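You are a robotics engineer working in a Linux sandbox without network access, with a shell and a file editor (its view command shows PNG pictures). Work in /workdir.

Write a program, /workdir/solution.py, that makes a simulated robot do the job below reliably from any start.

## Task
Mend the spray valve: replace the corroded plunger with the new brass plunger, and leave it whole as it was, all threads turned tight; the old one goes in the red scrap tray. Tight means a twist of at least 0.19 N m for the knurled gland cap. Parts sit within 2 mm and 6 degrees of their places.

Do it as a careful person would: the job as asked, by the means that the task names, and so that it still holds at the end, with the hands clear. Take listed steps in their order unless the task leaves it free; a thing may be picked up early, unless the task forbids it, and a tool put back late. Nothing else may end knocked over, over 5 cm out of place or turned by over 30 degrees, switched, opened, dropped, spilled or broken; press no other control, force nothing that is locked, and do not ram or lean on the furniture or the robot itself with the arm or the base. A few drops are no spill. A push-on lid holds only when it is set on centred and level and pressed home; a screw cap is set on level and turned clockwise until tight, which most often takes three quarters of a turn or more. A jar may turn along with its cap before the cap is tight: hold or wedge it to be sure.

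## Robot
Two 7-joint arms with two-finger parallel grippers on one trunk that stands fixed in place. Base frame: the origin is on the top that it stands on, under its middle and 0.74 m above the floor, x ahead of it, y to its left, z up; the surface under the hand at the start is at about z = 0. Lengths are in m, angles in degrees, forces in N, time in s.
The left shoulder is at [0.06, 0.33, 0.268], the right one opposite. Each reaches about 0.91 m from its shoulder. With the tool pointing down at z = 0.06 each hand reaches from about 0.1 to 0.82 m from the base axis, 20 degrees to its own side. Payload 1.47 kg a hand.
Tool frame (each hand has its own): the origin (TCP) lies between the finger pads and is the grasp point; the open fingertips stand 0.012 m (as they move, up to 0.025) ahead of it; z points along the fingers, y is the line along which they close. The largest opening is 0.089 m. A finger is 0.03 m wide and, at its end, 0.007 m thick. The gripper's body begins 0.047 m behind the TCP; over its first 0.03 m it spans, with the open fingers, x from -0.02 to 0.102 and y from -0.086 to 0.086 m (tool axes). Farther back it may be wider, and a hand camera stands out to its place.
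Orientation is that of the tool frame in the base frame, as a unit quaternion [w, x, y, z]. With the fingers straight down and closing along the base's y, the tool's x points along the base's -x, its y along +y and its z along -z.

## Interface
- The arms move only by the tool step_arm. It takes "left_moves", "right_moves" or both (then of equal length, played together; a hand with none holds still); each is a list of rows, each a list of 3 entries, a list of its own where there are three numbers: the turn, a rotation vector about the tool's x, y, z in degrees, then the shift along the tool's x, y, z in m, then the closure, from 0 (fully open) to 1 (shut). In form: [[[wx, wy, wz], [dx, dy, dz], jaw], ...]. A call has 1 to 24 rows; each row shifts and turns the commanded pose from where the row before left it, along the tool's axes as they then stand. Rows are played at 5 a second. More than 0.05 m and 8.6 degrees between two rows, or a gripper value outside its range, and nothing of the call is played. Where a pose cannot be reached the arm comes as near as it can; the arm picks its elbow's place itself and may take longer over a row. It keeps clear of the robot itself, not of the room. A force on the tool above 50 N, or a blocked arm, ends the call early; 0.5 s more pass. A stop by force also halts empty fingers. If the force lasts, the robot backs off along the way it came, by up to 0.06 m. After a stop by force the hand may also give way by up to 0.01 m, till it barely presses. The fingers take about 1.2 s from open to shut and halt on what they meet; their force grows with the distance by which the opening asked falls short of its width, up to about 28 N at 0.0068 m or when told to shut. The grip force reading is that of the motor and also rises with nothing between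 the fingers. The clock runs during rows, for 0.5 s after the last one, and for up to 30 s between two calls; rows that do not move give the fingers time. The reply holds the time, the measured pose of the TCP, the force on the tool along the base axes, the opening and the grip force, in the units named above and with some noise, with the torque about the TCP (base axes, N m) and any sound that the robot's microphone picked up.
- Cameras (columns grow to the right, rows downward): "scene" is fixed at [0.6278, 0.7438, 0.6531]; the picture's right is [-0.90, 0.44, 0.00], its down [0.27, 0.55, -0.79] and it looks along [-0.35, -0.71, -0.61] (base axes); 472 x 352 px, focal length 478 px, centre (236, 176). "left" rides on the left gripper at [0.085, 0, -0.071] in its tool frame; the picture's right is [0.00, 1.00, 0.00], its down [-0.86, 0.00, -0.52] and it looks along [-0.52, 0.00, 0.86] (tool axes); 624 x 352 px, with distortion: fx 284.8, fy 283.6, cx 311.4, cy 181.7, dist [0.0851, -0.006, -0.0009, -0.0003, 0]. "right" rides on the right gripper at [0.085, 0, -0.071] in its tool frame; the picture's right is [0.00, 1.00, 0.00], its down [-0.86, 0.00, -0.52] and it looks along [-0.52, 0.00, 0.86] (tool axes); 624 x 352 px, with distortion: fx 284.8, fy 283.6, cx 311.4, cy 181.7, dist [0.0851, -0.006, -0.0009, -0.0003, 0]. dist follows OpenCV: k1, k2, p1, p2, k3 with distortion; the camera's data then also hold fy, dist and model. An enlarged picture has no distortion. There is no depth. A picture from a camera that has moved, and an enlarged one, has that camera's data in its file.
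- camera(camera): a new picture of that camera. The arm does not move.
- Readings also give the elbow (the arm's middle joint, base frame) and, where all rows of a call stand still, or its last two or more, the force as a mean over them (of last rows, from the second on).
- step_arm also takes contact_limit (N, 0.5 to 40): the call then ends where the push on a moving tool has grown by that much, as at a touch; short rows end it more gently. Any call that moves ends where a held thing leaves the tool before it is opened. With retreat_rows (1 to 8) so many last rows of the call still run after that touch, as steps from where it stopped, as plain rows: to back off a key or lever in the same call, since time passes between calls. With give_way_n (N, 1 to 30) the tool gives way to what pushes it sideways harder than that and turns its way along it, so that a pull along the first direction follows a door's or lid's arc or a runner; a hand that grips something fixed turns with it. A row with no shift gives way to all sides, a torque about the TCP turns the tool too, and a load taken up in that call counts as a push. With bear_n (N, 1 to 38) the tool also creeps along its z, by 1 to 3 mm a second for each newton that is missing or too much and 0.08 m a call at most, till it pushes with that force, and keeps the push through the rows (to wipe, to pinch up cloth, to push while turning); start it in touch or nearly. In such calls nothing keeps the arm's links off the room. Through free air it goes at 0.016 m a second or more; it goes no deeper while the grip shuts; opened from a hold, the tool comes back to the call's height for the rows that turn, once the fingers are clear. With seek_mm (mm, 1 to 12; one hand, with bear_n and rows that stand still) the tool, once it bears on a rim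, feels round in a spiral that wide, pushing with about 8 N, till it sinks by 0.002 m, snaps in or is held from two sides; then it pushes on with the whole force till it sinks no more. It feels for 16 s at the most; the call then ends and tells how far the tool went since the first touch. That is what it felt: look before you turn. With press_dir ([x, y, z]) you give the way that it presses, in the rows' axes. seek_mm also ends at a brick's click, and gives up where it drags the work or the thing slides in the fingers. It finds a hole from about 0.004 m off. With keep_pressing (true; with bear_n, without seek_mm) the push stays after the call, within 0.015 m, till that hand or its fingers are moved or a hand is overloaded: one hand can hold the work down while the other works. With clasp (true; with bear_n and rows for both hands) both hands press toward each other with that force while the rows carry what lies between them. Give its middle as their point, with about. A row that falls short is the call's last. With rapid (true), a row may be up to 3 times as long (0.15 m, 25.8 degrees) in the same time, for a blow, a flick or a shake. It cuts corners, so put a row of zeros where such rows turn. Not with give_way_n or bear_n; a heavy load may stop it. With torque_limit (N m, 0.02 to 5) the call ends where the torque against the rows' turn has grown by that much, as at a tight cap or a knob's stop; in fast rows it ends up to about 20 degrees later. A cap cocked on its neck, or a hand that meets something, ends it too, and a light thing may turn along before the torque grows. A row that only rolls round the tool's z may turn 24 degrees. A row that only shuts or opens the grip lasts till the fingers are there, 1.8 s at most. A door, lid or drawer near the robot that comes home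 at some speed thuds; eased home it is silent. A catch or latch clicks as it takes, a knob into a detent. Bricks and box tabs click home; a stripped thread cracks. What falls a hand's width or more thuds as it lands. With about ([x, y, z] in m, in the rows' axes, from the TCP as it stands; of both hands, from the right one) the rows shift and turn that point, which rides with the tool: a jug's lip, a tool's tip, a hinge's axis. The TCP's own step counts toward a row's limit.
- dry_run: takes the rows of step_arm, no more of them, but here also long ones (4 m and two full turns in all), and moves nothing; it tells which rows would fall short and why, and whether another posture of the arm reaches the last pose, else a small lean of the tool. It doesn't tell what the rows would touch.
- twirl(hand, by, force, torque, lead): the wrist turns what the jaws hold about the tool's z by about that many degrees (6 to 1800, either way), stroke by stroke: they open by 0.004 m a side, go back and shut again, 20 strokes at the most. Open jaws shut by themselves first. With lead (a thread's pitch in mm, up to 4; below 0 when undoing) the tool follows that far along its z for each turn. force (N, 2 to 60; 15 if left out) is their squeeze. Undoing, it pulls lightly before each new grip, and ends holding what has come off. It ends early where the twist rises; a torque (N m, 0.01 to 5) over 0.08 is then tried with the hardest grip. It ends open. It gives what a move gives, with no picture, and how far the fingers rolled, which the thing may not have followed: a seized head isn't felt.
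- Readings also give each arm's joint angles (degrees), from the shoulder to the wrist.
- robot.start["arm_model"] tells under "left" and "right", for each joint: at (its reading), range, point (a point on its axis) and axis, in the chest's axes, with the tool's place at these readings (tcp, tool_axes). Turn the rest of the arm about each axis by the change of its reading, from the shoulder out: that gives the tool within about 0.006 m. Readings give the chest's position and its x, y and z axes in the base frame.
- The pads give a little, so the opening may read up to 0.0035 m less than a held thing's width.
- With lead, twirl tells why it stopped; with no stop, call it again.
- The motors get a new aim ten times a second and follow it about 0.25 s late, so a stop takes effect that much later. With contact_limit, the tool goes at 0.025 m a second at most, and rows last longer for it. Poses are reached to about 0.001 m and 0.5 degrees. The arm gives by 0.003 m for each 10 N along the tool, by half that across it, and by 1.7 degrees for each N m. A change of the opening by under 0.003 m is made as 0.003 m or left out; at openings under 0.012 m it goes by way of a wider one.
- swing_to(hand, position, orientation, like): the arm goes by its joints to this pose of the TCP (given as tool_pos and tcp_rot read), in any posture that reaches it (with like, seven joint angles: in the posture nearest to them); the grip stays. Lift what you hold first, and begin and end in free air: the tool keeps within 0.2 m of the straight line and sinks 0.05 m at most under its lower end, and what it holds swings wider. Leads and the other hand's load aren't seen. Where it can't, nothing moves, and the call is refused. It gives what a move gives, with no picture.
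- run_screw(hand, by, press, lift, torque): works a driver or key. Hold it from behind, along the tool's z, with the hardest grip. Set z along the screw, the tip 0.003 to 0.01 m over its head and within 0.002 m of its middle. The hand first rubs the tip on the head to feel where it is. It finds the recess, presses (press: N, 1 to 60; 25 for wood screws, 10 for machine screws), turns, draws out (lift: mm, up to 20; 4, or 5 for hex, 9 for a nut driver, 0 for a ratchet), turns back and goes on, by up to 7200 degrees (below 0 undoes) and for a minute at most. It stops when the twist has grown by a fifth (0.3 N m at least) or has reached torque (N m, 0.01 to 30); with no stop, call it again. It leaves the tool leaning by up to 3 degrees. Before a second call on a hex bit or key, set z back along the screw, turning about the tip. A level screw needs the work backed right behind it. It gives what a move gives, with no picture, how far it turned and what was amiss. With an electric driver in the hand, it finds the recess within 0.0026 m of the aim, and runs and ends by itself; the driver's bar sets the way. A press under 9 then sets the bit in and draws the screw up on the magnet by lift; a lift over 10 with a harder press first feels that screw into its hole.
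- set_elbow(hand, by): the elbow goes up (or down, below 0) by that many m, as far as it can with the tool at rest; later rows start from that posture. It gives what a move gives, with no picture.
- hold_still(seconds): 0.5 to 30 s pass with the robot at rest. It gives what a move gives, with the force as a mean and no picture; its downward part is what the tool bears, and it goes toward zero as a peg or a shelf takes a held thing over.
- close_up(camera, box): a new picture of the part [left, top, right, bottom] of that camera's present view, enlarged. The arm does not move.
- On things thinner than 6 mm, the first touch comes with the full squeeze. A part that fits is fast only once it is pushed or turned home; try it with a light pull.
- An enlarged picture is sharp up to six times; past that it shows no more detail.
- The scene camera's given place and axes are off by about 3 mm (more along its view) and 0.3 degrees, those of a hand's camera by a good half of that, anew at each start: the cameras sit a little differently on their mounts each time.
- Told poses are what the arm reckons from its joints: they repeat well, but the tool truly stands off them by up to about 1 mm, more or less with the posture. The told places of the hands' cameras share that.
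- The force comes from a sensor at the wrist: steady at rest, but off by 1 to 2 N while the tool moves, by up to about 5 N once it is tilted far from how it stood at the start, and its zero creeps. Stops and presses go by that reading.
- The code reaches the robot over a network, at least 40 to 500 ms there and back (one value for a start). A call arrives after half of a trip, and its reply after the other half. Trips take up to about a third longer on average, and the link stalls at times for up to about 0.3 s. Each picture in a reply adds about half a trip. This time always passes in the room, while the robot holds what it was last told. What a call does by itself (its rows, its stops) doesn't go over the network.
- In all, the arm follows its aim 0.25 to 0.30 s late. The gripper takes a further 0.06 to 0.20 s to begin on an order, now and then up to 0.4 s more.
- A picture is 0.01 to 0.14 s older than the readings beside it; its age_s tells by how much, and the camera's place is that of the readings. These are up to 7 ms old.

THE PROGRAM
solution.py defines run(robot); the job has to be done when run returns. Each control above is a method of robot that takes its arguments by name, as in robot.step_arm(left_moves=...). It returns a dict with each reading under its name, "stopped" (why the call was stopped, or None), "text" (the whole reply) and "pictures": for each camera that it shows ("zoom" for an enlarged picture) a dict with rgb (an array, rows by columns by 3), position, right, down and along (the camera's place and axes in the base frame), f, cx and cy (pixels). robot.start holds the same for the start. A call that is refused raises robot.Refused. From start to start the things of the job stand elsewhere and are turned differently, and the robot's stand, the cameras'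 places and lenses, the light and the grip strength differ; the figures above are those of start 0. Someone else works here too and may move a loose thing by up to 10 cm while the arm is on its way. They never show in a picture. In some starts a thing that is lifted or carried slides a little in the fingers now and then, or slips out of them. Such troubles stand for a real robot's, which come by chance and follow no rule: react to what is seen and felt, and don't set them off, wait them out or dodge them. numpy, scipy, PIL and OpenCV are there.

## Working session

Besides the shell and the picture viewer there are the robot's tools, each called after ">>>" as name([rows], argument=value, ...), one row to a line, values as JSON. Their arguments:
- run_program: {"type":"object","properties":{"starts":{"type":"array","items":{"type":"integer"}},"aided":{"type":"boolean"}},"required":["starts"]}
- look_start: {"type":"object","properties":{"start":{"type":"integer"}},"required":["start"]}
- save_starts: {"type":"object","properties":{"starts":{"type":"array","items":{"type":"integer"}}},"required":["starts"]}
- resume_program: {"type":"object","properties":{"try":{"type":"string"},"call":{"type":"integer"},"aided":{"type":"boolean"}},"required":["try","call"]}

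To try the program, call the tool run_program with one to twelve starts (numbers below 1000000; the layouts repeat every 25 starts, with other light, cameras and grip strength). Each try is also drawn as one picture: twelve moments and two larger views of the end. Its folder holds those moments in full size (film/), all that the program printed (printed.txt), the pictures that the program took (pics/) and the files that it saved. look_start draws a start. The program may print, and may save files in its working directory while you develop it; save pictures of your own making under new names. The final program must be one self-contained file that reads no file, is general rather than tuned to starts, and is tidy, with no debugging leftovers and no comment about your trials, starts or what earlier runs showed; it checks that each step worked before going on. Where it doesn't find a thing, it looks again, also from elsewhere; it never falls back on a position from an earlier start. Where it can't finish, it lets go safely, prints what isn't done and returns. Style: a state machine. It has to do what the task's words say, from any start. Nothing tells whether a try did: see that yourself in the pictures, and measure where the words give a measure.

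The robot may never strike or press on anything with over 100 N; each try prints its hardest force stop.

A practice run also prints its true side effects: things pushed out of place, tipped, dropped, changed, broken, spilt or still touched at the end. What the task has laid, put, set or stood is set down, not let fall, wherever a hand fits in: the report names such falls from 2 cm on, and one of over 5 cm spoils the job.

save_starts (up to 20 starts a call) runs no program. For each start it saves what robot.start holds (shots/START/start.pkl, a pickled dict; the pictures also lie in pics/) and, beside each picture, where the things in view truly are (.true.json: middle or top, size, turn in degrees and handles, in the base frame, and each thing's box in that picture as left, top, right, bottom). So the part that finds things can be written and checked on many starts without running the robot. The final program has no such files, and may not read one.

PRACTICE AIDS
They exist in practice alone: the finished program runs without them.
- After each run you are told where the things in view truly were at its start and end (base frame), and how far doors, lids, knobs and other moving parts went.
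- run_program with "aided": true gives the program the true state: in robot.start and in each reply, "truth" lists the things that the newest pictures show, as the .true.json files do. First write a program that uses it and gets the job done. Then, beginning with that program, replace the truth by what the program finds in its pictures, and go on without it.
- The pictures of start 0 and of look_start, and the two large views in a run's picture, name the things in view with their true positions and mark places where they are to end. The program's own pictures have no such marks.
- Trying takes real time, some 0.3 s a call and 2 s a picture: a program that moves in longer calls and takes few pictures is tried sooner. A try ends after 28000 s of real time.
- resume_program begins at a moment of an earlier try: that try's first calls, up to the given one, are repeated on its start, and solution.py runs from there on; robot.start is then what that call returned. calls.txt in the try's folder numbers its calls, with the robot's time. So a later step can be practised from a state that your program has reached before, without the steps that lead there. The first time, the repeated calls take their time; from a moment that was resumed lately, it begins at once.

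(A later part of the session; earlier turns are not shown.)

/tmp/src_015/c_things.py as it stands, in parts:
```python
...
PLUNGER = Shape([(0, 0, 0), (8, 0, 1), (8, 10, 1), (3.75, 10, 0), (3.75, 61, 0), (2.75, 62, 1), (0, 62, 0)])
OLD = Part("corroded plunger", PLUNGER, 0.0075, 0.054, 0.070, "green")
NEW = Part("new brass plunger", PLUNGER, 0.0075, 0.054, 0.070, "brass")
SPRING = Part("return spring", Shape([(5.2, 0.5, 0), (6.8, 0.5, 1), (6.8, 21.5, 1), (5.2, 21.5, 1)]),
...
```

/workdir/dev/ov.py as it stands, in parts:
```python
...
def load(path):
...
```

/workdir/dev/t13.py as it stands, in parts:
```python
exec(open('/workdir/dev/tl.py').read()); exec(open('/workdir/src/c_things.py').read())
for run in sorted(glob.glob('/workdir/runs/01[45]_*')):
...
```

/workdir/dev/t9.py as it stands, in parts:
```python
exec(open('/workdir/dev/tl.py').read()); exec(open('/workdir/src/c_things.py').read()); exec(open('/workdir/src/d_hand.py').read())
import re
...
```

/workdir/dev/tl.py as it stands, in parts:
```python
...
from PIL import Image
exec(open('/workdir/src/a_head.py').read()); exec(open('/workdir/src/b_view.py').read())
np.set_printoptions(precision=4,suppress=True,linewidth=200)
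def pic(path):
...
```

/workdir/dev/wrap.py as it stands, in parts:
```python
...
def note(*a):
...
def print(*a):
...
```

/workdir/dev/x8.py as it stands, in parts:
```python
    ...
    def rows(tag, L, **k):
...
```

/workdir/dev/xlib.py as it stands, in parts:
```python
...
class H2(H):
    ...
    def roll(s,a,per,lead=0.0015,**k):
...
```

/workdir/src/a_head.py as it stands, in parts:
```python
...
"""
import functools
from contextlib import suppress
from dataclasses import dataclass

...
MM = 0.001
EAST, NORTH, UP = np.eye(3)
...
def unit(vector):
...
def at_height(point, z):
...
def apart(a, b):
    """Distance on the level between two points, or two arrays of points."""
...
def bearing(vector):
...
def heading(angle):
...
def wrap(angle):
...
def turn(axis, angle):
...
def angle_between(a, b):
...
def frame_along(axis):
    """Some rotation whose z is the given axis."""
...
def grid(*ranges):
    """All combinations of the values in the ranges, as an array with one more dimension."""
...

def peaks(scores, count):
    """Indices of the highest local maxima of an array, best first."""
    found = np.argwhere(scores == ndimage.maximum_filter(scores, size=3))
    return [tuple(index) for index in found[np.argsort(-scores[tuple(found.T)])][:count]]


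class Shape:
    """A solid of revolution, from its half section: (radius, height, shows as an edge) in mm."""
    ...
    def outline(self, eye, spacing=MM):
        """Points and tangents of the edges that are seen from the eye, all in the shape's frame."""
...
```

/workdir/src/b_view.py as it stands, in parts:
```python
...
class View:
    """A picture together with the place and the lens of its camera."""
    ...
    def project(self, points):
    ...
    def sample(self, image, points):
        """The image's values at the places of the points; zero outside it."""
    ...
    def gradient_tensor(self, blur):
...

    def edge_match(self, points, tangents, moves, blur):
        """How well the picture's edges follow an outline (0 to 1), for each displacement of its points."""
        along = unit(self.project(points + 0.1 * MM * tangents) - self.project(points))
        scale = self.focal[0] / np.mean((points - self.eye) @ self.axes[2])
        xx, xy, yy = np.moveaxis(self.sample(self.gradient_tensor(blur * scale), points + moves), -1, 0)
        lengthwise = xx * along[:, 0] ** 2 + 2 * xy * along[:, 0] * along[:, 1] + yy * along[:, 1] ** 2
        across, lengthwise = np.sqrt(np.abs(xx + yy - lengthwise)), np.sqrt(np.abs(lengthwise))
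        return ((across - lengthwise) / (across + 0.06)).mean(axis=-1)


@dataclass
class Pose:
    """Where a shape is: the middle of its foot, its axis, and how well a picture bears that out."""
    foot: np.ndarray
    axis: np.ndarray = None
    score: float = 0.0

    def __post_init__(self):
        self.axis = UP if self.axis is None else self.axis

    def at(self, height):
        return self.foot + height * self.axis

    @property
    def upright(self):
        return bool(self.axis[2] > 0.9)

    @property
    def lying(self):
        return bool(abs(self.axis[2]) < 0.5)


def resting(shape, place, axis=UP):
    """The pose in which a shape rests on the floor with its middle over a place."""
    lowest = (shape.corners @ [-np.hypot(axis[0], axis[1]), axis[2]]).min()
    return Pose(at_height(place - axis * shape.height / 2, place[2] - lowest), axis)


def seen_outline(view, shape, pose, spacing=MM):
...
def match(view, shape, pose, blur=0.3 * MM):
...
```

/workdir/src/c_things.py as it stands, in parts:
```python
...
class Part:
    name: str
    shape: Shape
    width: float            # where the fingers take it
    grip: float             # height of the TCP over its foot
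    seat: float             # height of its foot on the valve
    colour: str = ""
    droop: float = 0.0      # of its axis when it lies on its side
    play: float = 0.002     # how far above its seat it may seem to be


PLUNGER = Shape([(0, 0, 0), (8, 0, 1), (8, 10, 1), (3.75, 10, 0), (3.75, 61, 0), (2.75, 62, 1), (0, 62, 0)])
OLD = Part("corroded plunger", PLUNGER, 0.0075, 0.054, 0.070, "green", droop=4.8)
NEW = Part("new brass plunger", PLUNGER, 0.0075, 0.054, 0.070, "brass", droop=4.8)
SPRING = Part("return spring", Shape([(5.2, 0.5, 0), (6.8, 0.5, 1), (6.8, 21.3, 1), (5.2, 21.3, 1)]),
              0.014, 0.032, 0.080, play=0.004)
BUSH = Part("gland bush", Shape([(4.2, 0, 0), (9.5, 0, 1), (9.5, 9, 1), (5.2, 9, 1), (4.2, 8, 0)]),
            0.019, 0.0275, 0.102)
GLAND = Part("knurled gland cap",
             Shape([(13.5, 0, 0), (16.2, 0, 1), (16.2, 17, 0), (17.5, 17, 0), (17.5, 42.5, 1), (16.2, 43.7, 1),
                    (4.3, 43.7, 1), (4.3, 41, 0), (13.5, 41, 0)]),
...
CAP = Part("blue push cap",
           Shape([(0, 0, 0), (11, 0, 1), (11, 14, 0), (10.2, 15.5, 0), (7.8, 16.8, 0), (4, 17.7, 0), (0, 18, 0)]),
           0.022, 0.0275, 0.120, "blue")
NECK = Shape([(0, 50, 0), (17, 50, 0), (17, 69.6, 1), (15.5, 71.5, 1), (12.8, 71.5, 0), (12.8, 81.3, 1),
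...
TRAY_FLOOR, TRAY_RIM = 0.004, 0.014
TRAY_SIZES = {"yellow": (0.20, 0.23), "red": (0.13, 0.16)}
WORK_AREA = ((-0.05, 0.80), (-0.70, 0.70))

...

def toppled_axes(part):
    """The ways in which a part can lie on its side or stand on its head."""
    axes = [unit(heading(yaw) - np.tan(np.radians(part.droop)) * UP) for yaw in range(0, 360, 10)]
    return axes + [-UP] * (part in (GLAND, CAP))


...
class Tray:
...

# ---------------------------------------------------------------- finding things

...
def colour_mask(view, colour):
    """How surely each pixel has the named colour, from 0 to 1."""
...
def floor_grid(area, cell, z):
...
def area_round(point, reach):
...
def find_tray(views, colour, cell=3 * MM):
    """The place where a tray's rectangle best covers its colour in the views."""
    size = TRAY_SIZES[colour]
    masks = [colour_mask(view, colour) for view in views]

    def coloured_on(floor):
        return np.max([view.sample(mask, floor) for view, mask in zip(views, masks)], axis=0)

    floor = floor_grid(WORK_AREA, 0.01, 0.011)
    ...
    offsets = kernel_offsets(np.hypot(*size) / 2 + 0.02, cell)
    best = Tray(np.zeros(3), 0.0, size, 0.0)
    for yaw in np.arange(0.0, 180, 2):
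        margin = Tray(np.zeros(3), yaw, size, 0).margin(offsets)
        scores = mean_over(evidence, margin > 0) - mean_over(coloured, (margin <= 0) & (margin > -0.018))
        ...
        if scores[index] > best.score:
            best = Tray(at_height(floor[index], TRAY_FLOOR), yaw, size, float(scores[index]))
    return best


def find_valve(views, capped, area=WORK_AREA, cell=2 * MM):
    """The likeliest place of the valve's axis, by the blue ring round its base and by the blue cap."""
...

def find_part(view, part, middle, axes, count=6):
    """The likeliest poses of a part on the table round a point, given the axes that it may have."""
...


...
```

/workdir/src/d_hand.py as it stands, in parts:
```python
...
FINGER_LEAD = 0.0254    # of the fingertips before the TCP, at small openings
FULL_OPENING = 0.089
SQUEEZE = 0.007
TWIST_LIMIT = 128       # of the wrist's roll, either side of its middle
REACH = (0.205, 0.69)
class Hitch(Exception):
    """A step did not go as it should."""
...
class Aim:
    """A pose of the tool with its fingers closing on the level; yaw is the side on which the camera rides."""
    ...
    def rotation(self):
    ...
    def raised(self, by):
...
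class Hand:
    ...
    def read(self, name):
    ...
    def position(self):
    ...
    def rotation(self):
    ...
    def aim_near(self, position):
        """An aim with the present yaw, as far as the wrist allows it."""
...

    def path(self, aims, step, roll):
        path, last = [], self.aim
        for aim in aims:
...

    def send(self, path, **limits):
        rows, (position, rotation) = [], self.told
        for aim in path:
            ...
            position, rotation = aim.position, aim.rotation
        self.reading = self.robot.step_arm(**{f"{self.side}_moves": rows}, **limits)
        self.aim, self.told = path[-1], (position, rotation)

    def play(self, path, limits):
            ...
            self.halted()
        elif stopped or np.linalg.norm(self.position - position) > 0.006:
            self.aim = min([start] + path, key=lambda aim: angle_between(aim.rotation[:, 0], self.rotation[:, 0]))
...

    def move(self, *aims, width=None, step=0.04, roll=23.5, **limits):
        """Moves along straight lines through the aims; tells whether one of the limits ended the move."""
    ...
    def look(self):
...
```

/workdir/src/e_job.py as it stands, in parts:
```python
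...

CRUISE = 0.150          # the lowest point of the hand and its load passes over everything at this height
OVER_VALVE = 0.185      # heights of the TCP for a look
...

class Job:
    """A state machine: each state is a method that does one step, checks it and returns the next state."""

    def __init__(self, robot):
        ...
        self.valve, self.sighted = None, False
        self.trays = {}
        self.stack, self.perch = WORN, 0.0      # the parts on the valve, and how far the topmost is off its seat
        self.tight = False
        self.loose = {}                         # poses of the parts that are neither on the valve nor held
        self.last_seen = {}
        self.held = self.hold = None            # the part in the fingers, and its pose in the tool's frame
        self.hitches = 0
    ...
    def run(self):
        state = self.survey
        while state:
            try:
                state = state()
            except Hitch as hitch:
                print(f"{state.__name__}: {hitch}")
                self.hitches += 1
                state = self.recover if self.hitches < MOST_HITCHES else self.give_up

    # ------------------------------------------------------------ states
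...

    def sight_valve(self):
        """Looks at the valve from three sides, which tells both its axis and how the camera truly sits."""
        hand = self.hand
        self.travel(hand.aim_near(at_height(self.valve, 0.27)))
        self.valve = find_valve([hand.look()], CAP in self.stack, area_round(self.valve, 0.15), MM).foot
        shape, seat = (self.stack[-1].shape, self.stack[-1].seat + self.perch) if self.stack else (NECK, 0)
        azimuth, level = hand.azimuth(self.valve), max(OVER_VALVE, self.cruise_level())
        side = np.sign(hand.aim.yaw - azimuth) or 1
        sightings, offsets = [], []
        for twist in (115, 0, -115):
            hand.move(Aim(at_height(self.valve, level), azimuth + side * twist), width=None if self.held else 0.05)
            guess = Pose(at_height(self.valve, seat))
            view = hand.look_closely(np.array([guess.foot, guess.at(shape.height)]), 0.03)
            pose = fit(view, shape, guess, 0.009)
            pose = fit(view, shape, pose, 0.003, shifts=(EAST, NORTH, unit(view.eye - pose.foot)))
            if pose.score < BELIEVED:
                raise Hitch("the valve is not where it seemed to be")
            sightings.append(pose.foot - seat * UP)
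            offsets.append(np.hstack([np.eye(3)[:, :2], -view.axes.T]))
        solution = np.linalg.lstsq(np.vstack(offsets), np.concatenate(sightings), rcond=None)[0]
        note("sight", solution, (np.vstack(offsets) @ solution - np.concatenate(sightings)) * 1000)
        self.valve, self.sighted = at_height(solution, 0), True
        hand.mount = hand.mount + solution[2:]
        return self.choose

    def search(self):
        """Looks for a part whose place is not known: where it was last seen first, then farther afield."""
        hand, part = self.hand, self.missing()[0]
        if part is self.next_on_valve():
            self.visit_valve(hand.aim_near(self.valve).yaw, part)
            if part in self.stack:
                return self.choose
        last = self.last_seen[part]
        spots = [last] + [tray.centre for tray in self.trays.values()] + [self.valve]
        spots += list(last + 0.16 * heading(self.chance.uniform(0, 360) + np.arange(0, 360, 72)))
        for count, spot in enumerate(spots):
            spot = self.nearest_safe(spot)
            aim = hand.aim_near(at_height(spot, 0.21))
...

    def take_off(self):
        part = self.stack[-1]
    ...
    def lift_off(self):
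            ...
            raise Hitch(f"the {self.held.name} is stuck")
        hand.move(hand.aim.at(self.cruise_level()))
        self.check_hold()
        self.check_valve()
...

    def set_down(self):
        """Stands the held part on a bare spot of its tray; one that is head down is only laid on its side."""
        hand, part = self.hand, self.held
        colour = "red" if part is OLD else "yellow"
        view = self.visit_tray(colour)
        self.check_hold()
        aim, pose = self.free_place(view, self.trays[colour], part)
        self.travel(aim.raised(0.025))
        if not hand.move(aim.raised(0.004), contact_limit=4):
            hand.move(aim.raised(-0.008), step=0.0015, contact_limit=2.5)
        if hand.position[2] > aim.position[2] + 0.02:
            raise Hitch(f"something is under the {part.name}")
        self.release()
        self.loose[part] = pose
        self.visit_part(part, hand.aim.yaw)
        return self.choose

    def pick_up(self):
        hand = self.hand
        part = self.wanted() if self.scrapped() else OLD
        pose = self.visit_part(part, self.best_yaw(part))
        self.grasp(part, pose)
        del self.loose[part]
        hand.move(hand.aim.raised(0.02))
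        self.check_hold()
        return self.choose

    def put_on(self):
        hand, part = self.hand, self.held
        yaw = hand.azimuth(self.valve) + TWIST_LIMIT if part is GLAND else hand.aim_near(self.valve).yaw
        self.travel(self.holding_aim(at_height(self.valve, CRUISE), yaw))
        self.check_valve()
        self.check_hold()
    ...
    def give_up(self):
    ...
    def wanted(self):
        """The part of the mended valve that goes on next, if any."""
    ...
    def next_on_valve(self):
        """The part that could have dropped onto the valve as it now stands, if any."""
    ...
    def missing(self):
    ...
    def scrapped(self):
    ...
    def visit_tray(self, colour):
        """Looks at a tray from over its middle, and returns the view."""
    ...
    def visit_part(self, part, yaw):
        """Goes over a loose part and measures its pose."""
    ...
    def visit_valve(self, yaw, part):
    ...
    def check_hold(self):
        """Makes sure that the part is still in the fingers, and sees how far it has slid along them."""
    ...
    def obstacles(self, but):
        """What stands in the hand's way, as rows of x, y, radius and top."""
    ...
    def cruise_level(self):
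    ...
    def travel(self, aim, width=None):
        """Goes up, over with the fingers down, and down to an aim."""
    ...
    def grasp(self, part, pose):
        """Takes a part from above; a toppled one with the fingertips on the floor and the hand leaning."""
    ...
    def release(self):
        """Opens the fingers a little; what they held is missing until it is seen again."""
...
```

View /tmp/a.png

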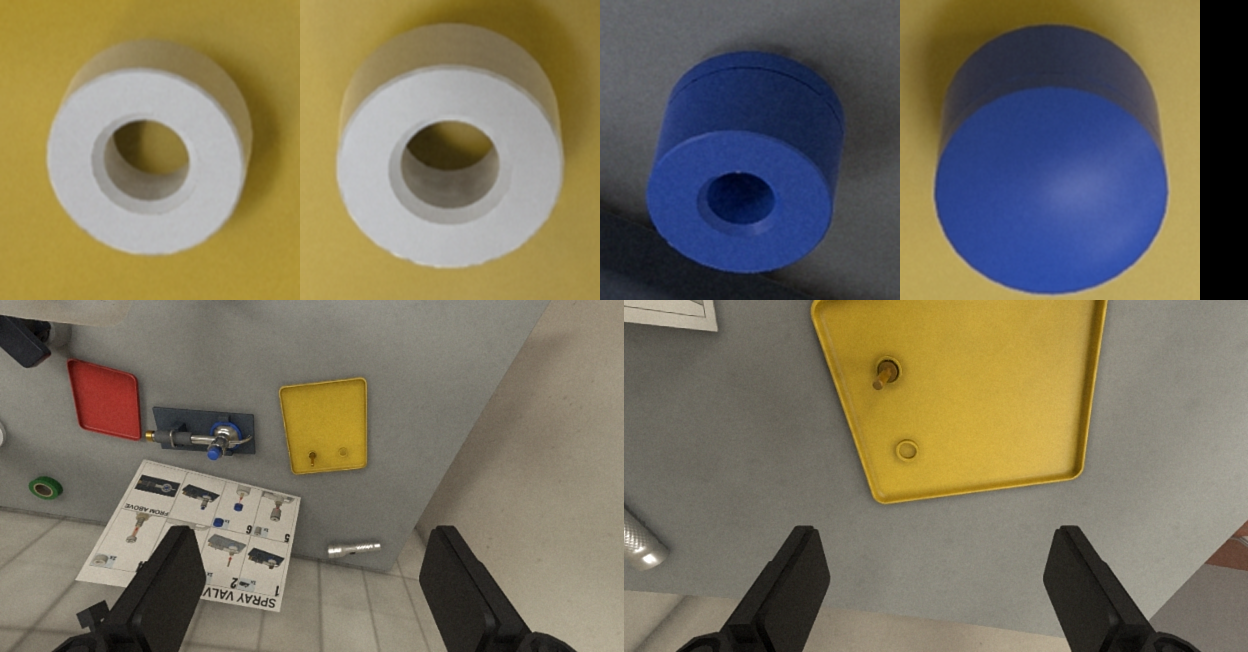

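```bash
cd /workdir && grep -n -B1 -A3 dry_run dev/x7.py | cut -c1-220 | head -20; grep -i -m6 -A1 'dry\|short' runs/012_start21/printed.txt runs/012_start21/log.txt 2>/dev/null | cut -c1-420 | head -14
python3 - <<'EOF'
import re,glob,collections,numpy as np
S=collections.defaultdict(list)
for f in glob.glob('/workdir/runs/01[5-8]*/log.txt')+glob.glob('/workdir/runs/019_start5[125]/log.txt'):
    for l in open(f):
        m=re.match(r'  # measure (.*?) \[.*\] \[0. 0. 1.\] (\S+)',l)
        if m: S[m.group(1)].append(float(m.group(2)))
        m=re.match(r'  # valve (\d) .* (\S+)$',l)
        if m: S['valve'+m.group(1)].append(float(m.group(2)))
for k,v in sorted(S.items()): print(k,len(v),np.sort(v)[:4],np.median(v))
EOF
ls runs/*/pics/*zoom*.png | wc -l; python3 - <<'EOF'
from PIL import Image
import json
ims=[]
for s in (0,4,7,12):
    t=[x for x in json.load(open(f'/workdir/shots/{s}/pics/000_scene.true.json'))['things'] if x['name']=='clamped spray head']
    if not t: continue
    b=t[0]['box']; c=((b[0]+b[2])//2,(b[1]+b[3])//2-10)
    ims.append(Image.open(f'/workdir/shots/{s}/pics/000_scene.png').crop((c[0]-75,c[1]-65,c[0]+75,c[1]+65)).resize((375,325),Image.LANCZOS))
M=Image.new('RGB',(375*len(ims),325)); [M.paste(i,(375*k,0)) for k,i in enumerate(ims)]; M.save('/tmp/a.png')
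EOF
```

```text
15-                rows=[[[0,0,0],list(R.T@[r-0.28,0,0]),L.jaw],[[0,0,0],list(R.T@[0,0,z-0.25]),L.jaw]]
16:                t=robot.dry_run(left_moves=rows)['text']
17-                print(rel,z,r,L.kin.ik(b+[r,0,z],R)[0].round(),t.replace('\n',' | ')[:230])
runs/012_start21/log.txt:180 0.03 0.14 [ -0. -71.   0. 197.  -0.  54.  -0.] left hand would fall short: row 2 (row 2: joint 2, 4 at its end (1 is at the shoulder); short by 0.067 m and 0.0 degrees; another posture of the arm reaches the last pose)
runs/012_start21/log.txt:180 0.03 0.16 [ -0. -49.   0. 191.  -0.  38.  -0.] left hand would fall short: row 2 (row 2: joint 2, 4 at its end (1 is at the shoulder); short by 0.034 m and 0.0 degrees; another posture of the arm reaches the last pose)
runs/012_start21/log.txt-180 0.03 0.18 [ -0. -38.   0. 187.  -0.  31.  -0.] every row is in reach
--
runs/012_start21/log.txt:90 0.03 0.14 [ -0. -71.   0. 197.  -0.  54. -90.] left hand would fall short: row 2 (row 2: the arm would meet the robot's body; short by 0.106 m and 0.0 degrees; no clear posture reaches the last pose from here; it does with the tool turned by [0.0, 15.0, 0.0] degrees about the 
runs/012_start21/log.txt:90 0.03 0.16 [ -0. -49.   0. 191.  -0.  38. -90.] left hand would fall short: row 2 (row 2: joint 2, 4 at its end (1 is at the shoulder); short by 0.034 m and 0.0 degrees; another posture of the arm reaches the last pose)
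runs/012_start21/log.txt-90 0.03 0.18 [ -0. -38.   0. 187.  -0.  31. -90.] every row is in reach
--
runs/012_start21/log.txt:90 0.12 0.14 [ -0. -85.   0. 184.  -0.  80. -90.] left hand would fall short: row 2 (row 2: the arm would meet the robot's body; short by 0.015 m and 0.0 degrees; no clear posture reaches the last pose from here; it does with the tool turned by [-11.0, 11.0, 0.0] degrees about th
runs/012_start21/log.txt-90 0.12 0.16 [ -0. -73.   0. 182.  -0.  71. -90.] every row is in reach
--
runs/012_start21/log.txt:-90 0.03 0.14 [ -0. -71.   0. 197.  -0.  54.  90.] left hand would fall short: row 2 (row 2: the arm would meet the robot's body; short by 0.104 m and 0.0 degrees; no clear posture reaches the last pose from here; it does with the tool turned by [0.0, 15.0, 0.0] degrees about the 
runs/012_start21/log.txt--90 0.03 0.16 [ -0. -49.   0. 191.  -0.  38.  90.] left hand would fall short: row 2 (row 2: joint 2, 4 at its end (1 is at the shoulder); short by 0.034 m and 0.0 degrees; another posture of the arm reaches the last pose)
blue push cap 35 [0.0153 0.7234 0.7246 0.7259] 0.7405
corroded plunger 30 [0.6037 0.615  0.6209 0.63  ] 0.6698999999999999
gland bush 30 [0.5846 0.5962 0.5988 0.6   ] 0.62235
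knurled gland cap 31 [0.1077 0.4548 0.4561 0.4611] 0.4816
new brass plunger 30 [0.5326 0.5326 0.5343 0.5429] 0.6532
return spring 30 [0.4843 0.4857 0.4937 0.4949] 0.5193
valve0 54 [0.4488 0.4494 0.4512 0.452 ] 0.48050000000000004
valve1 100 [0.4548 0.4593 0.4634 0.4754] 0.5123
valve2 101 [0.4304 0.44   0.4403 0.4451] 0.4833
valve3 103 [0.4256 0.436  0.4361 0.4371] 0.4906
valve4 101 [0.347  0.3755 0.3762 0.3784] 0.4238
valve5 49 [0.3829 0.3996 0.4022 0.4132] 0.4646
2490
```

View /tmp/a.png

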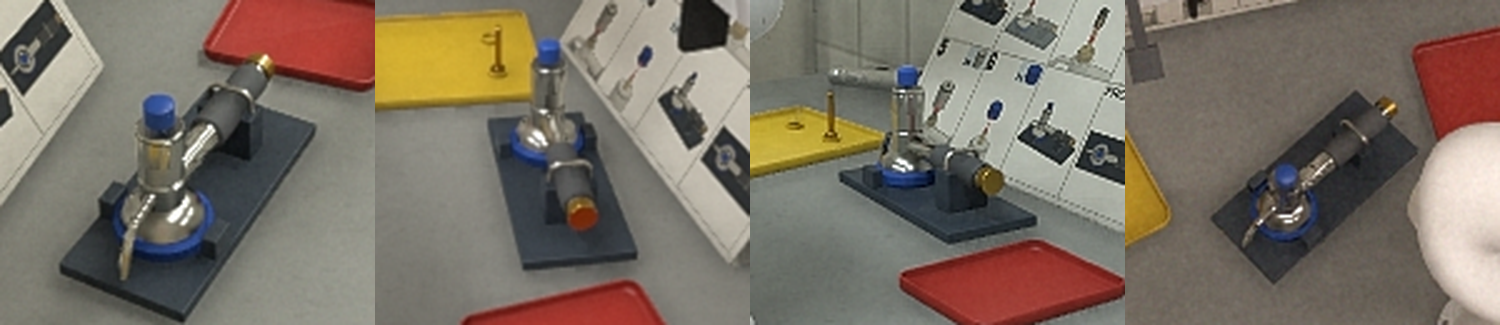

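```bash
cd /workdir && rm -rf /tmp/src_019 && cp -r src /tmp/src_019 && python3 - <<'EOF'
import re
def sub(path, old, new, n=1):
    s=open(path).read(); assert s.count(old)>=1, (path, old); 
    assert n!=1 or s.count(old)==1, ('many', old)
    open(path,'w').write(s.replace(old,new))
A,B,C,D='src/a_head.py','src/b_view.py','src/c_things.py','src/d_hand.py'
sub(A,'import functools\n','import functools\nimport itertools\n')
sub(A,'''def peaks(scores, count):
    """Indices of the highest local maxima of an array, best first."""
    found = np.argwhere(scores == ndimage.maximum_filter(scores, size=3))
''','''def polygon(corners, count):
    """Points and tangents along the sides of a closed polygon, so many to a side."""
    ends = np.roll(corners, -1, axis=0)
    points = np.linspace(corners, ends, count, endpoint=False, axis=1)
    return points.reshape(-1, 3), np.repeat(unit(ends - corners), count, axis=0)


def peaks(scores, count, size=3):
    """Indices of the highest local maxima of an array, best first."""
    found = np.argwhere(scores == ndimage.maximum_filter(scores, size=size))
''')
# ---- views
sub(B,'''        scale = self.focal[0] / np.mean((points - self.eye) @ self.axes[2])
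''','''        scale = self.focal[0] / np.linalg.norm(points.mean(axis=0) - self.eye)
''') if False else None
sub(B,'''        scale = self.focal[0] / np.mean((points - self.eye) @ self.axes[2])
''','''        scale = self.focal[0] / max(np.mean((points - self.eye) @ self.axes[2]), 0.05)
''')
sub(B,'''    def edge_match(self''','''    def edge_strength(self, blur):
        tensor = self.gradient_tensor(blur)
        return np.sqrt(tensor[..., 0] + tensor[..., 2])

    def edge_match(self''')
sub(B,'''    @property
    def upright(self):
        return bool(self.axis[2] > 0.9)

    @property
    def lying(self):
        return bool(abs(self.axis[2]) < 0.5)
''','''    def along(self, shape):
        """Some points along the shape's axis."""
        return self.at(shape.height * np.linspace(0.1, 0.9, 5)[:, None])

    def flipped(self, shape):
        return Pose(self.at(shape.height), -self.axis, self.score)

    @property
    def upright(self):
        return bool(self.axis[2] > 0.997)
''')
s=open(B).read()
s=s[:s.index('def resting(')]+'''def underside(shape, axis):
    """How far a shape with this axis reaches down from its foot."""
    return -(shape.corners @ [-np.hypot(axis[0], axis[1]), axis[2]]).min()


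def resting(shape, place, axis=UP):
    """The pose in which a shape rests on the floor with its middle over a place."""
    return Pose(at_height(place - axis * shape.height / 2, place[2] + underside(shape, axis)), axis)


def seen_outline(view, shape, pose, spacing=MM):
    frame = frame_along(pose.axis)
    points, tangents = shape.outline((view.eye - pose.foot) @ frame, spacing)
    return pose.foot + points @ frame.T, tangents @ frame.T


def match(views, shape, pose, blur):
    return np.mean([view.edge_match(*seen_outline(view, shape, pose), np.zeros(3), blur) for view in views])


def search_step(views, shape, pose, shifts, swivels, counts, step, keep):
    """The best poses on a grid round a pose; a swivel's step moves the shape's ends by about one step."""
    middle, arm = pose.at(shape.height / 2), max(shape.height / 2, shape.radius)
    amounts = grid(*[step * np.arange(-count, count + 1) for count in counts])
    scores = 0
    for view in views:
        points, tangents = seen_outline(view, shape, pose, max(MM, 1.5 * step))
        fields = [np.broadcast_to(shift, points.shape) for shift in shifts]
        fields += [np.cross(swivel, points - middle) / arm for swivel in swivels]
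        scores += view.edge_match(points, tangents, np.tensordot(amounts, fields, 1), 0.6 * step) / len(views)
    found = []
    for index in peaks(scores, keep):
        shift = amounts[index][:len(shifts)] @ np.reshape(shifts, (-1, 3))
        swivel = amounts[index][len(shifts):] @ np.reshape(swivels, (-1, 3)) / arm
        axis = Rotation.from_rotvec(swivel).apply(pose.axis)
        found.append(Pose(middle + shift - axis * shape.height / 2, axis, float(scores[index])))
    return found


def fit(views, shape, guess, span, shifts=(EAST, NORTH), step=0.8 * MM, keep=4):
    """The pose within a span of the guess at which a shape's outline best follows the pictures' edges."""
    counts = np.broadcast_to(np.ceil(np.divide(span, step)).astype(int), len(shifts))
    poses = search_step(views, shape, guess, shifts, (), counts, step, keep)
    while step > 0.11 * MM:
        step /= 2
        poses = [search_step(views, shape, pose, shifts, (), [2] * len(shifts), step, 1)[0] for pose in poses]
        poses = sorted(poses, key=lambda pose: -pose.score)[:max(1, len(poses) - 1)]
    return poses[0]


def fit_freely(views, shape, pose):
    """Like fit, for a shape that may also be higher, lower or differently tilted than guessed."""
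    for step in MM * np.array([1.6, 1.6, 0.8, 0.8, 0.8, 0.4, 0.4, 0.2, 0.2]):
        pose = search_step(views, shape, pose, np.eye(3), frame_along(pose.axis).T[:2], [1] * 5, step, 1)[0]
    return pose


'''
open(B,'w').write(s)
# ---- things
sub(C,'''    droop: float = 0.0      # of its axis when it lies on its side
''','''    reversible: bool = False
''')
sub(C,', "green", droop=4.8)',', "green")'); sub(C,', "brass", droop=4.8)',', "brass")')
sub(C,'0.080, play=0.004)','0.080, reversible=True, play=0.004)')
sub(C,'''Shape([(4.2, 0, 0), (9.5, 0, 1), (9.5, 9, 1), (5.2, 9, 1), (4.2, 8, 0)]),
            0.019, 0.0275, 0.102)''','''Shape([(4.2, 1, 0), (5.2, 0, 1), (9.5, 0, 1), (9.5, 9, 1), (5.2, 9, 1), (4.2, 8, 0)]),
            0.019, 0.0275, 0.102, reversible=True)''')
sub(C,'''Shape([(13.5, 0, 0), (16.2''','''Shape([(13.5, 0, 1), (16.2''')
sub(C,'''           Shape([(0, 0, 0), (11, 0, 1), (11, 14, 0), (10.2, 15.5, 0), (7.8, 16.8, 0), (4, 17.7, 0), (0, 18, 0)]),
''','''           Shape([(0, 12, 0), (4, 12, 0), (4, 1.2, 1), (5.2, 0, 1), (11, 0, 1), (11, 14, 0), (10.2, 15.5, 0),
                  (7.8, 16.8, 0), (4, 17.7, 0), (0, 18, 0)]),
''')
sub(C,'''WORK_AREA =''','''PLATE_SIZE, PLATE_TOP = (0.23, 0.104), 0.012
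PLATE_SHIFT = 0.05      # of its middle from the valve, towards the handle
LEAFLET_SIZE, LEAFLET_TOP = (0.193, 0.42), 0.265
WORK_AREA =''')
s=open(C).read()
a,b=s.index('def toppled_axes'),s.index('# ---------------------------------------------------------------- finding')
s=s[:a]+'''@dataclass
class Rectangle:
    """The footprint of a tray, of the spray head's plate or of the leaflet."""
    centre: np.ndarray
    yaw: float
    size: tuple
    score: float = 0.0

    @property
    def axes(self):
        return heading(self.yaw + np.array([0, 90]))

    @property
    def corners(self):
        return self.points(np.array([(-1, -1), (1, -1), (1, 1), (-1, 1)]) * self.size / 2)

    def points(self, local):
        return self.centre + local @ self.axes

    def margin(self, points):
        """How far points lie inside the rim."""
        return (np.divide(self.size, 2) - np.abs((points - self.centre) @ self.axes.T)).min(axis=-1)

    def rim(self):
        return polygon(self.corners, 24)[0]


'''+s[b:]
s=s.replace('Tray(np.zeros(3), 0.0, size, 0.0)','Rectangle(np.zeros(3), 0.0, size)').replace('Tray(np.zeros(3), yaw, size, 0)','Rectangle(np.zeros(3), yaw, size)').replace('Tray(at_height','Rectangle(at_height')
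s=s[:s.index('def find_part')]+'''def find_plate(views, valve):
    """The plate under the valve, by its edges."""
    plates = [Rectangle(at_height(valve, PLATE_TOP) + PLATE_SHIFT * heading(yaw), yaw, PLATE_SIZE)
              for yaw in np.arange(360.0)]
    return max(plates, key=lambda plate: sum(view.edge_match(*polygon(plate.corners, 20), 0, 1.5 * MM)
                                             for view in views))


def find_leaflet(views, valve):
    """The leaflet that stands behind the valve like a tent, by the edges of its near face."""
    offsets = grid(np.arange(0.15, 0.33, 0.006), np.arange(-0.15, 0.15, 0.006)).reshape(-1, 2)
    best = Rectangle(valve, 0.0, LEAFLET_SIZE, -1.0)
    for yaw in bearing(valve) + np.arange(-80, 80, 2):
        leaflet = Rectangle(valve, yaw, LEAFLET_SIZE)
        foot = leaflet.corners[[0, 3]]
        ridge = foot[::-1] + LEAFLET_SIZE[0] / 2 * heading(yaw) + LEAFLET_TOP * UP
        moves = offsets @ leaflet.axes
        points, tangents = polygon(np.vstack([foot, ridge]) + moves.mean(axis=0), 15)
        scores = sum(view.edge_match(points, tangents, (moves - moves.mean(axis=0))[:, None], 3 * MM) for view in views)
        if scores.max() > best.score:
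            best = Rectangle(valve + moves[scores.argmax()], yaw, LEAFLET_SIZE, float(scores.max()))
    return best


def find_spots(views, earlier_views, colour, known, area, cell=2 * MM):
    """Places where the views show edges that the earlier ones don't, in a colour if one is named; best first.

    The known things, given as balls (x, y, z, radius), are left out of account.
    """
    floor = floor_grid(area, cell, 0.008)
    evidence = np.zeros(floor.shape[:2])
    for view, earlier in itertools.zip_longest(views, earlier_views):
        weight = cv2.dilate(colour_mask(view, colour), None) if colour else np.ones(view.rgb.shape[:2], np.float32)
        for *centre, radius in known:
            depth = max((centre - view.eye) @ view.axes[2], 0.05)
            cv2.circle(weight, view.project(np.array(centre)).astype(int), int(radius * view.focal[0] / depth), 0, -1)
        edges = view.sample(view.edge_strength(0.9), floor)
        if earlier:
            edges -= 1.3 * earlier.sample(cv2.dilate(earlier.edge_strength(0.9), None), floor)
        evidence += view.sample(weight, floor) * np.clip(edges - 0.01, 0, 0.1)
    evidence = ndimage.gaussian_filter(evidence, 0.006 / cell)
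    return [Pose(floor[index], score=float(evidence[index])) for index in peaks(evidence, 12, size=21)]


def find_part(views, part, spot):
    """The likeliest pose of a part that lies anyhow near a spot."""
    shape, step = part.shape, max(2.4 * MM, part.shape.radius / 5)
    axes = [turn(UP, yaw) @ turn(NORTH, tilt) @ UP for tilt in range(0, 91 if part.reversible else 181, 15)
            for yaw in np.linspace(0, 360, 1 + int(35 * np.sin(np.radians(tilt))), endpoint=False)]
    counts = (int(0.025 / step), int(0.025 / step), 1)
    poses = [search_step(views, shape, resting(shape, at_height(spot, 0.005), axis), (EAST, NORTH, 0.005 / step * UP),
                         (), counts, step, 1)[0] for axis in axes]
    kept = []
    for pose in sorted(poses, key=lambda pose: -pose.score):
        if len(kept) < 5 and all(apart(pose.foot, other.foot) > 0.01 or pose.axis @ other.axis < 0.9 for other in kept):
            kept.append(pose)
    best = max((fit_freely(views, shape, pose) for pose in kept), key=lambda pose: pose.score)
    if part.reversible:
        return best if best.axis[2] > 0 else best.flipped(shape)
    return max(best, fit_freely(views, shape, best.flipped(shape)), key=lambda pose: pose.score)


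def bare_reach(view, places):
    """How far round each place a view shows nothing but smooth floor."""
    smooth = (view.edge_strength(1.2) < 0.05) & (view.rgb.max(axis=2) > 70)
    floor = floor_grid(area_round(places.mean(axis=0), 0.16), 2 * MM, TRAY_FLOOR)
    rough = ndimage.binary_opening(view.sample(smooth.astype(np.float32), floor) < 0.5, np.ones((2, 2)))
    return KDTree(floor[rough]).query(places)[0]


'''
open(C,'w').write(s)
# ---- hand
sub(D,'''SQUEEZE = 0.007
''','''FINGER_WIDTH = 0.03
SQUEEZE = 0.007
''')
sub(D,'''    def path(self, aims, step, roll):''','''    def path(self, aims, step=0.04, roll=23.5):''')
sub(D,'''    def send(self, path, **limits):
        rows, (position, rotation) = [], self.told''','''    def rows(self, path):
        rows, (position, rotation) = [], self.told''')
sub(D,'''        self.reading = self.robot.step_arm(**{f"{self.side}_moves": rows}, **limits)
        self.aim, self.told = path[-1], (position, rotation)
''','''        return {f"{self.side}_moves": rows}

    def can_follow(self, aims):
        path = self.path(aims)
        sparse = path[::-int(np.ceil(len(path) / 24))][::-1]
        return "fall short" not in self.robot.dry_run(**self.rows(sparse))["text"]

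    def send(self, path, **limits):
        self.reading = self.robot.step_arm(**self.rows(path), **limits)
        self.aim, self.told = path[-1], (path[-1].position, path[-1].rotation)
''')
sub(D,'np.linalg.norm(self.position - position) > 0.006:','np.linalg.norm(self.position - position) > (0.012 if limits else 0.006):')
EOF
cat > /tmp/t1.py <<'EOF'
exec(open('/workdir/dev/tl.py').read()); exec(open('/workdir/src/c_things.py').read())
import re
for d in sorted(glob.glob('/workdir/runs/01[589]_*'))[int(sys.argv[1])::2][:13]:
    T={}
    for l in open(d+'/log.txt'):
        m=re.match(r'      T (.*) \[(.*)\] (\S+) (\S+)',l)
        if m and m.group(1) not in T: T[m.group(1)]=(np.array(eval(m.group(2))),float(m.group(4)))
    fs=sorted(glob.glob(d+'/pics/*.png'),key=lambda f:int(f.split('/')[-1].split('_')[0]))
    fs=fs[:[i for i,f in enumerate(fs) if 'zoom' in f][0]]
    views=[View(pic(f)) for f in fs]; valve=at_height(T['blue push cap'][0],0)
    t=time.time(); p=find_plate(views,valve); t1=time.time(); L=find_leaflet(views,valve); t2=time.time()
    lt=T['spray valve leaflet']
    print(d[-11:],len(views),'plate %.0f'%wrap(p.yaw-T['clamped spray head'][1]),'leaf',np.round((L.centre-lt[0])[:2]*1000),'%.0f'%wrap(L.yaw-lt[1]-90),'score %.2f'%L.score,'true off',np.round(Rectangle(valve,lt[1]+90,0).axes@(lt[0]-valve),3),'%.0f'%wrap(lt[1]+90-bearing(valve)),'%.1f %.1f'%(t1-t,t2-t1))
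EOF
python3 /tmp/t1.py 0 > /tmp/o0 & python3 /tmp/t1.py 1 > /tmp/o1; wait; cat /tmp/o0 /tmp/o1
```

```text
015_start10 4 plate 1 leaf [3. 4.] 1 score 1.03 true off [0.216 0.063] -61 1.4 10.5
015_start13 4 plate 1 leaf [-3. -6.] -2 score 0.89 true off [0.197 0.042] -58 1.3 9.2
015_start17 4 plate 1 leaf [4. 1.] -0 score 0.92 true off [0.206 0.016] 22 1.3 12.5
/015_start3 4 plate 0 leaf [-2. -3.] -1 score 1.06 true off [0.216 0.085] -63 1.6 12.5
/015_start6 4 plate -1 leaf [4. 2.] -0 score 1.00 true off [0.233 0.018] -72 1.0 9.6
/015_start8 4 plate 0 leaf [2. 0.] 1 score 1.10 true off [0.268 0.022] -65 1.2 12.7
018_start25 4 plate -1 leaf [-6. -5.] -0 score 1.05 true off [0.229 0.031] -68 1.5 10.8
018_start34 8 plate 0 leaf [ 1. -8.] -0 score 2.06 true off [0.241 0.058] -68 1.7 21.6
018_start37 4 plate 0 leaf [-73.   8.] 25 score 0.46 true off [ 0.358 -0.009] 29 1.0 9.7
018_start41 4 plate 1 leaf [ 4. -2.] -1 score 1.18 true off [ 0.314 -0.011] 25 1.0 8.7
018_start44 4 plate 0 leaf [9. 1.] 1 score 0.97 true off [0.204 0.045] -65 0.9 8.3
018_start47 4 plate 0 leaf [-2. -3.] 2 score 0.74 true off [ 0.255 -0.01 ] 22 0.9 8.6
019_start50 4 plate 0 leaf [2. 3.] -0 score 0.97 true off [0.229 0.031] -68 0.9 6.9
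015_start11 8 plate -1 leaf [-0.  4.] -0 score 1.80 true off [0.235 0.013] 30 2.7 23.1
015_start16 4 plate 0 leaf [-2. -8.] -1 score 0.90 true off [ 0.314 -0.011] 25 1.5 11.4
015_start18 4 plate 1 leaf [-7. -5.] -4 score 0.78 true off [0.184 0.051] -64 1.4 10.1
/015_start5 4 plate 2 leaf [ 3. -4.] 1 score 1.06 true off [0.247 0.023] -69 1.6 12.3
/015_start7 4 plate 0 leaf [-1. -6.] -0 score 0.91 true off [ 0.193 -0.03 ] 16 1.0 12.3
/015_start9 4 plate 0 leaf [ 5. -3.] -0 score 1.15 true off [0.241 0.058] -68 1.2 12.3
018_start33 4 plate 0 leaf [4. 2.] -1 score 0.96 true off [0.268 0.022] -65 1.4 13.0
018_start35 4 plate 1 leaf [  0. -11.] -1 score 0.91 true off [0.216 0.063] -61 1.3 10.4
018_start40 8 plate 1 leaf [46.  3.] -3 score 1.96 true off [ 0.262 -0.064] -35 1.8 16.7
018_start42 4 plate 0 leaf [-2. -5.] -0 score 0.94 true off [0.206 0.016] 22 0.9 8.1
018_start45 4 plate 0 leaf [5. 3.] 1 score 1.00 true off [ 0.206 -0.042] 27 0.9 8.8
018_start49 4 plate 1 leaf [-224.  -75.] 1 score 0.43 true off [ 0.376 -0.012] 21 1.0 9.0
019_start51 12 plate -1 leaf [ 2. -0.] -1 score 2.55 true off [0.202 0.002] -65 2.1 17.7
```

```bash
cd /workdir && python3 - <<'EOF'
def sub(path, old, new):
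    s=open(path).read(); assert s.count(old)==1, (path, old, s.count(old))
    open(path,'w').write(s.replace(old,new))
def between(path, a, b, new):
    s=open(path).read(); i=s.index(a); j=s.index(b,i+1); open(path,'w').write(s[:i]+new+s[j:])
C,E='src/c_things.py','src/e_job.py'
sub(C,'grid(np.arange(0.15, 0.33, 0.006), np.arange(-0.15, 0.15, 0.006))','grid(np.arange(0.15, 0.42, 0.008), np.arange(-0.15, 0.15, 0.008))')
sub(C,'np.arange(-80, 80, 2):','np.arange(-90, 90, 3):')
between(E,'CRUISE = ','class Job:','''HIGH, LOW = 0.15, 0.09  # the hand or its load passes over the valve at the first, over all else at the second
OVER_VALVE = 0.185      # heights of the TCP for a look
OVER_TRAY = 0.105
SPARE_OPENING = 0.014
PITCHES = (-30, 72)     # at which the hand can come down to the table
SCOOP = -25             # pitch at which a lying part is taken; a quarter turn from there stands it up
TIGHT = 0.28            # N m, well over what is asked
SURE, LIKELY = 0.42, 0.28       # scores of a fit
MOST_STEPS, MOST_HITCHES = 300, 25


def hand_clearance(places, yaws, pitch, opening, obstacles):
    """The room between the hand and the obstacles (x, y, radius, top), for level places of its TCP and their yaws."""
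    room = np.ones(yaws.shape)
    for xs, zs, side in (((-0.015, 0.015), (FINGER_LEAD, 0.007), opening / 2 + 0.008),
                         ((-0.015, 0.015), (0.007, -0.013), opening / 2 + 0.017),
                         ((-0.020, 0.020), (-0.013, -0.047), opening / 2 + 0.045),
                         ((-0.020, 0.102), (-0.047, -0.077), 0.086),
                         ((-0.045, 0.110), (-0.077, -0.200), 0.086),
                         ((-0.090, 0.090), (-0.200, -0.380), 0.090)):
        corners = grid(xs, [0], zs).reshape(-1, 3) @ Aim(places[0], 0, pitch).rotation.T
        (back, _, low), (front, _, _) = corners.min(axis=0), corners.max(axis=0)
        tall = obstacles[obstacles[:, 3] > places[0, 2] + low]
        offsets = (tall[:, :2] - places[:, None, :2]).swapaxes(1, 2)
        along, across = heading(yaws)[..., :2] @ offsets, np.abs(heading(yaws + 90)[..., :2] @ offsets)
        gap = np.hypot(np.maximum(np.maximum(along - front, back - along), 0), np.maximum(across - side, 0))
        room = np.minimum(room, (gap - tall[:, 2]).min(axis=-1))
    return room


def laying_pitch(part, axis):
    """The pitch at which to put down a part with this axis in the tool's frame, and its tilt by then.

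    It is stood upright if the wrist allows that, else laid on its side; scrap may lie as it comes.
    """
    upright = np.degrees(np.arctan2(axis[0], -axis[2]))
    ways = [(upright - tilt, tilt) for tilt in (0, 90, -90, 180, -180) if PITCHES[0] <= upright - tilt <= PITCHES[1]]
    return min(ways, key=lambda way: abs(way[0] if part is OLD else way[1]))


''')
sub(E,'''        self.trays = {}
''','''        self.trays, self.plate, self.leaflet = {}, None, None
        self.lookouts, self.first_views = [], []    # aims that overlook the bench, and what they showed at first
''')
sub(E,'''        self.last_seen = {}
''','''        self.last_seen, self.tried = {}, []     # where missing parts last were, and the spots searched in vain
''')
sub(E,'''        while state:
            try:
                state = state()
            except Hitch as hitch:
                print(f"{state.__name__}: {hitch}")
                self.hitches += 1
                state = self.recover if self.hitches < MOST_HITCHES else self.give_up
''','''        for _ in range(MOST_STEPS):
            try:
                state = state()
            except Hitch as hitch:
                print(f"{state.__name__}: {hitch}")
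                state, self.hitches = self.recover, self.hitches + 1
            if not state:
                return
            if self.hitches > MOST_HITCHES:
                break
        self.give_up()
''')
between(E,'    def sight_valve(self):','    def take_off(self):','''    def sight_valve(self):
        """Looks at the valve from three sides, which tells its axis and, at first, how the camera truly sits."""
        hand = self.hand
        self.travel(hand.aim_near(at_height(self.valve, 0.27)))
        self.valve = find_valve([hand.look()], CAP in self.stack, area_round(self.valve, 0.15), MM).foot
        if self.lookouts:
            self.valve = self.read_valve([self.look_at_valve() for _ in self.circle(self.valve, OVER_VALVE)])
        else:
            self.calibrate()
        self.sighted = True
        return self.choose

    def search(self):
        """Looks over the bench for a part whose place is not known, and goes near whatever is new there."""
        part = self.missing()[0]
        if part is self.next_on_valve() and self.lookouts:
            self.visit_valve(self.hand.aim_near(self.valve).yaw, part)
            if part in self.stack:
                return self.choose
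        views = self.look_over_bench()
        spots = find_spots(views, [] if part is NEW else self.first_views, part.colour, self.known_balls(),
                           area_round(self.valve, 0.5))
        spots = [spot for spot in spots if all(apart(spot.foot, tried) > 0.015 for tried in self.tried)]
        spots.sort(key=lambda spot: -spot.score / (0.2 + apart(spot.foot, self.last_seen[part])))
        note("spots", part.name, [(*spot.foot[:2].round(3).tolist(), round(spot.score, 3)) for spot in spots[:6]])
        best = Pose(self.valve)
        for spot in spots[:5]:
            self.tried.append(spot.foot)
            best = max(best, self.study(part, spot.foot), key=lambda pose: pose.score)
            if best.score > SURE:
                break
        if best.score < LIKELY:
            raise Hitch(f"the {part.name} is not to be found")
        self.loose[part], self.tried = best, []
        return self.choose

''')
sub(E,'''        hand.move(hand.aim.at(self.cruise_level()))
        self.check_hold()''','''        hand.move(hand.aim.at(self.level_at(self.valve)))
        self.check_hold()''')
between(E,'    def set_down(self):','    def put_on(self):','''    def set_down(self):
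        """Stands the held part on a bare spot of its tray, or lays it there if it cannot be stood up."""
        hand, part = self.hand, self.held
        colour = "red" if part is OLD else "yellow"
        view = self.visit_tray(colour)
        self.check_hold()
        aim = self.first_in_reach(self.free_places(view, self.trays[colour], part))
        self.travel(aim.raised(0.025))
        if not hand.move(aim.raised(0.004), contact_limit=4):
            hand.move(aim.raised(-0.008), step=0.0015, contact_limit=2.5)
        if hand.position[2] > aim.position[2] + 0.018:
            raise Hitch(f"something is under the {part.name}")
        self.loose[part] = Pose(aim.position + aim.rotation @ self.hold.foot, aim.rotation @ self.hold.axis)
        self.release()
        self.visit_part(part, hand.aim.yaw)
        return self.choose

    def pick_up(self):
        hand = self.hand
        part = self.wanted() if self.scrapped() else OLD
        aim = self.first_in_reach(self.grips_on(part))
        before, pose = self.loose[part], self.visit_part(part, aim.yaw)
        if apart(pose.foot, before.foot) > 0.004 or angle_between(pose.axis, before.axis) > 10:
            return self.choose
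        aim = Aim(aim.position + pose.along(part.shape)[3] - before.along(part.shape)[3], aim.yaw, aim.pitch)
        self.grasp(part, pose, aim)
        del self.loose[part]
        hand.move(hand.aim.raised(0.02))
        self.check_hold()
        return self.choose

''')
EOF
grep -n "grasp(" src/e_job.py
```

```text
152:        self.grasp(part, Pose(at_height(self.valve, part.seat + self.perch)))
159:        self.grasp(GLAND, Pose(at_height(self.valve, GLAND.seat + self.perch)))
208:        self.grasp(part, pose, aim)
499:    def grasp(self, part, pose):
```

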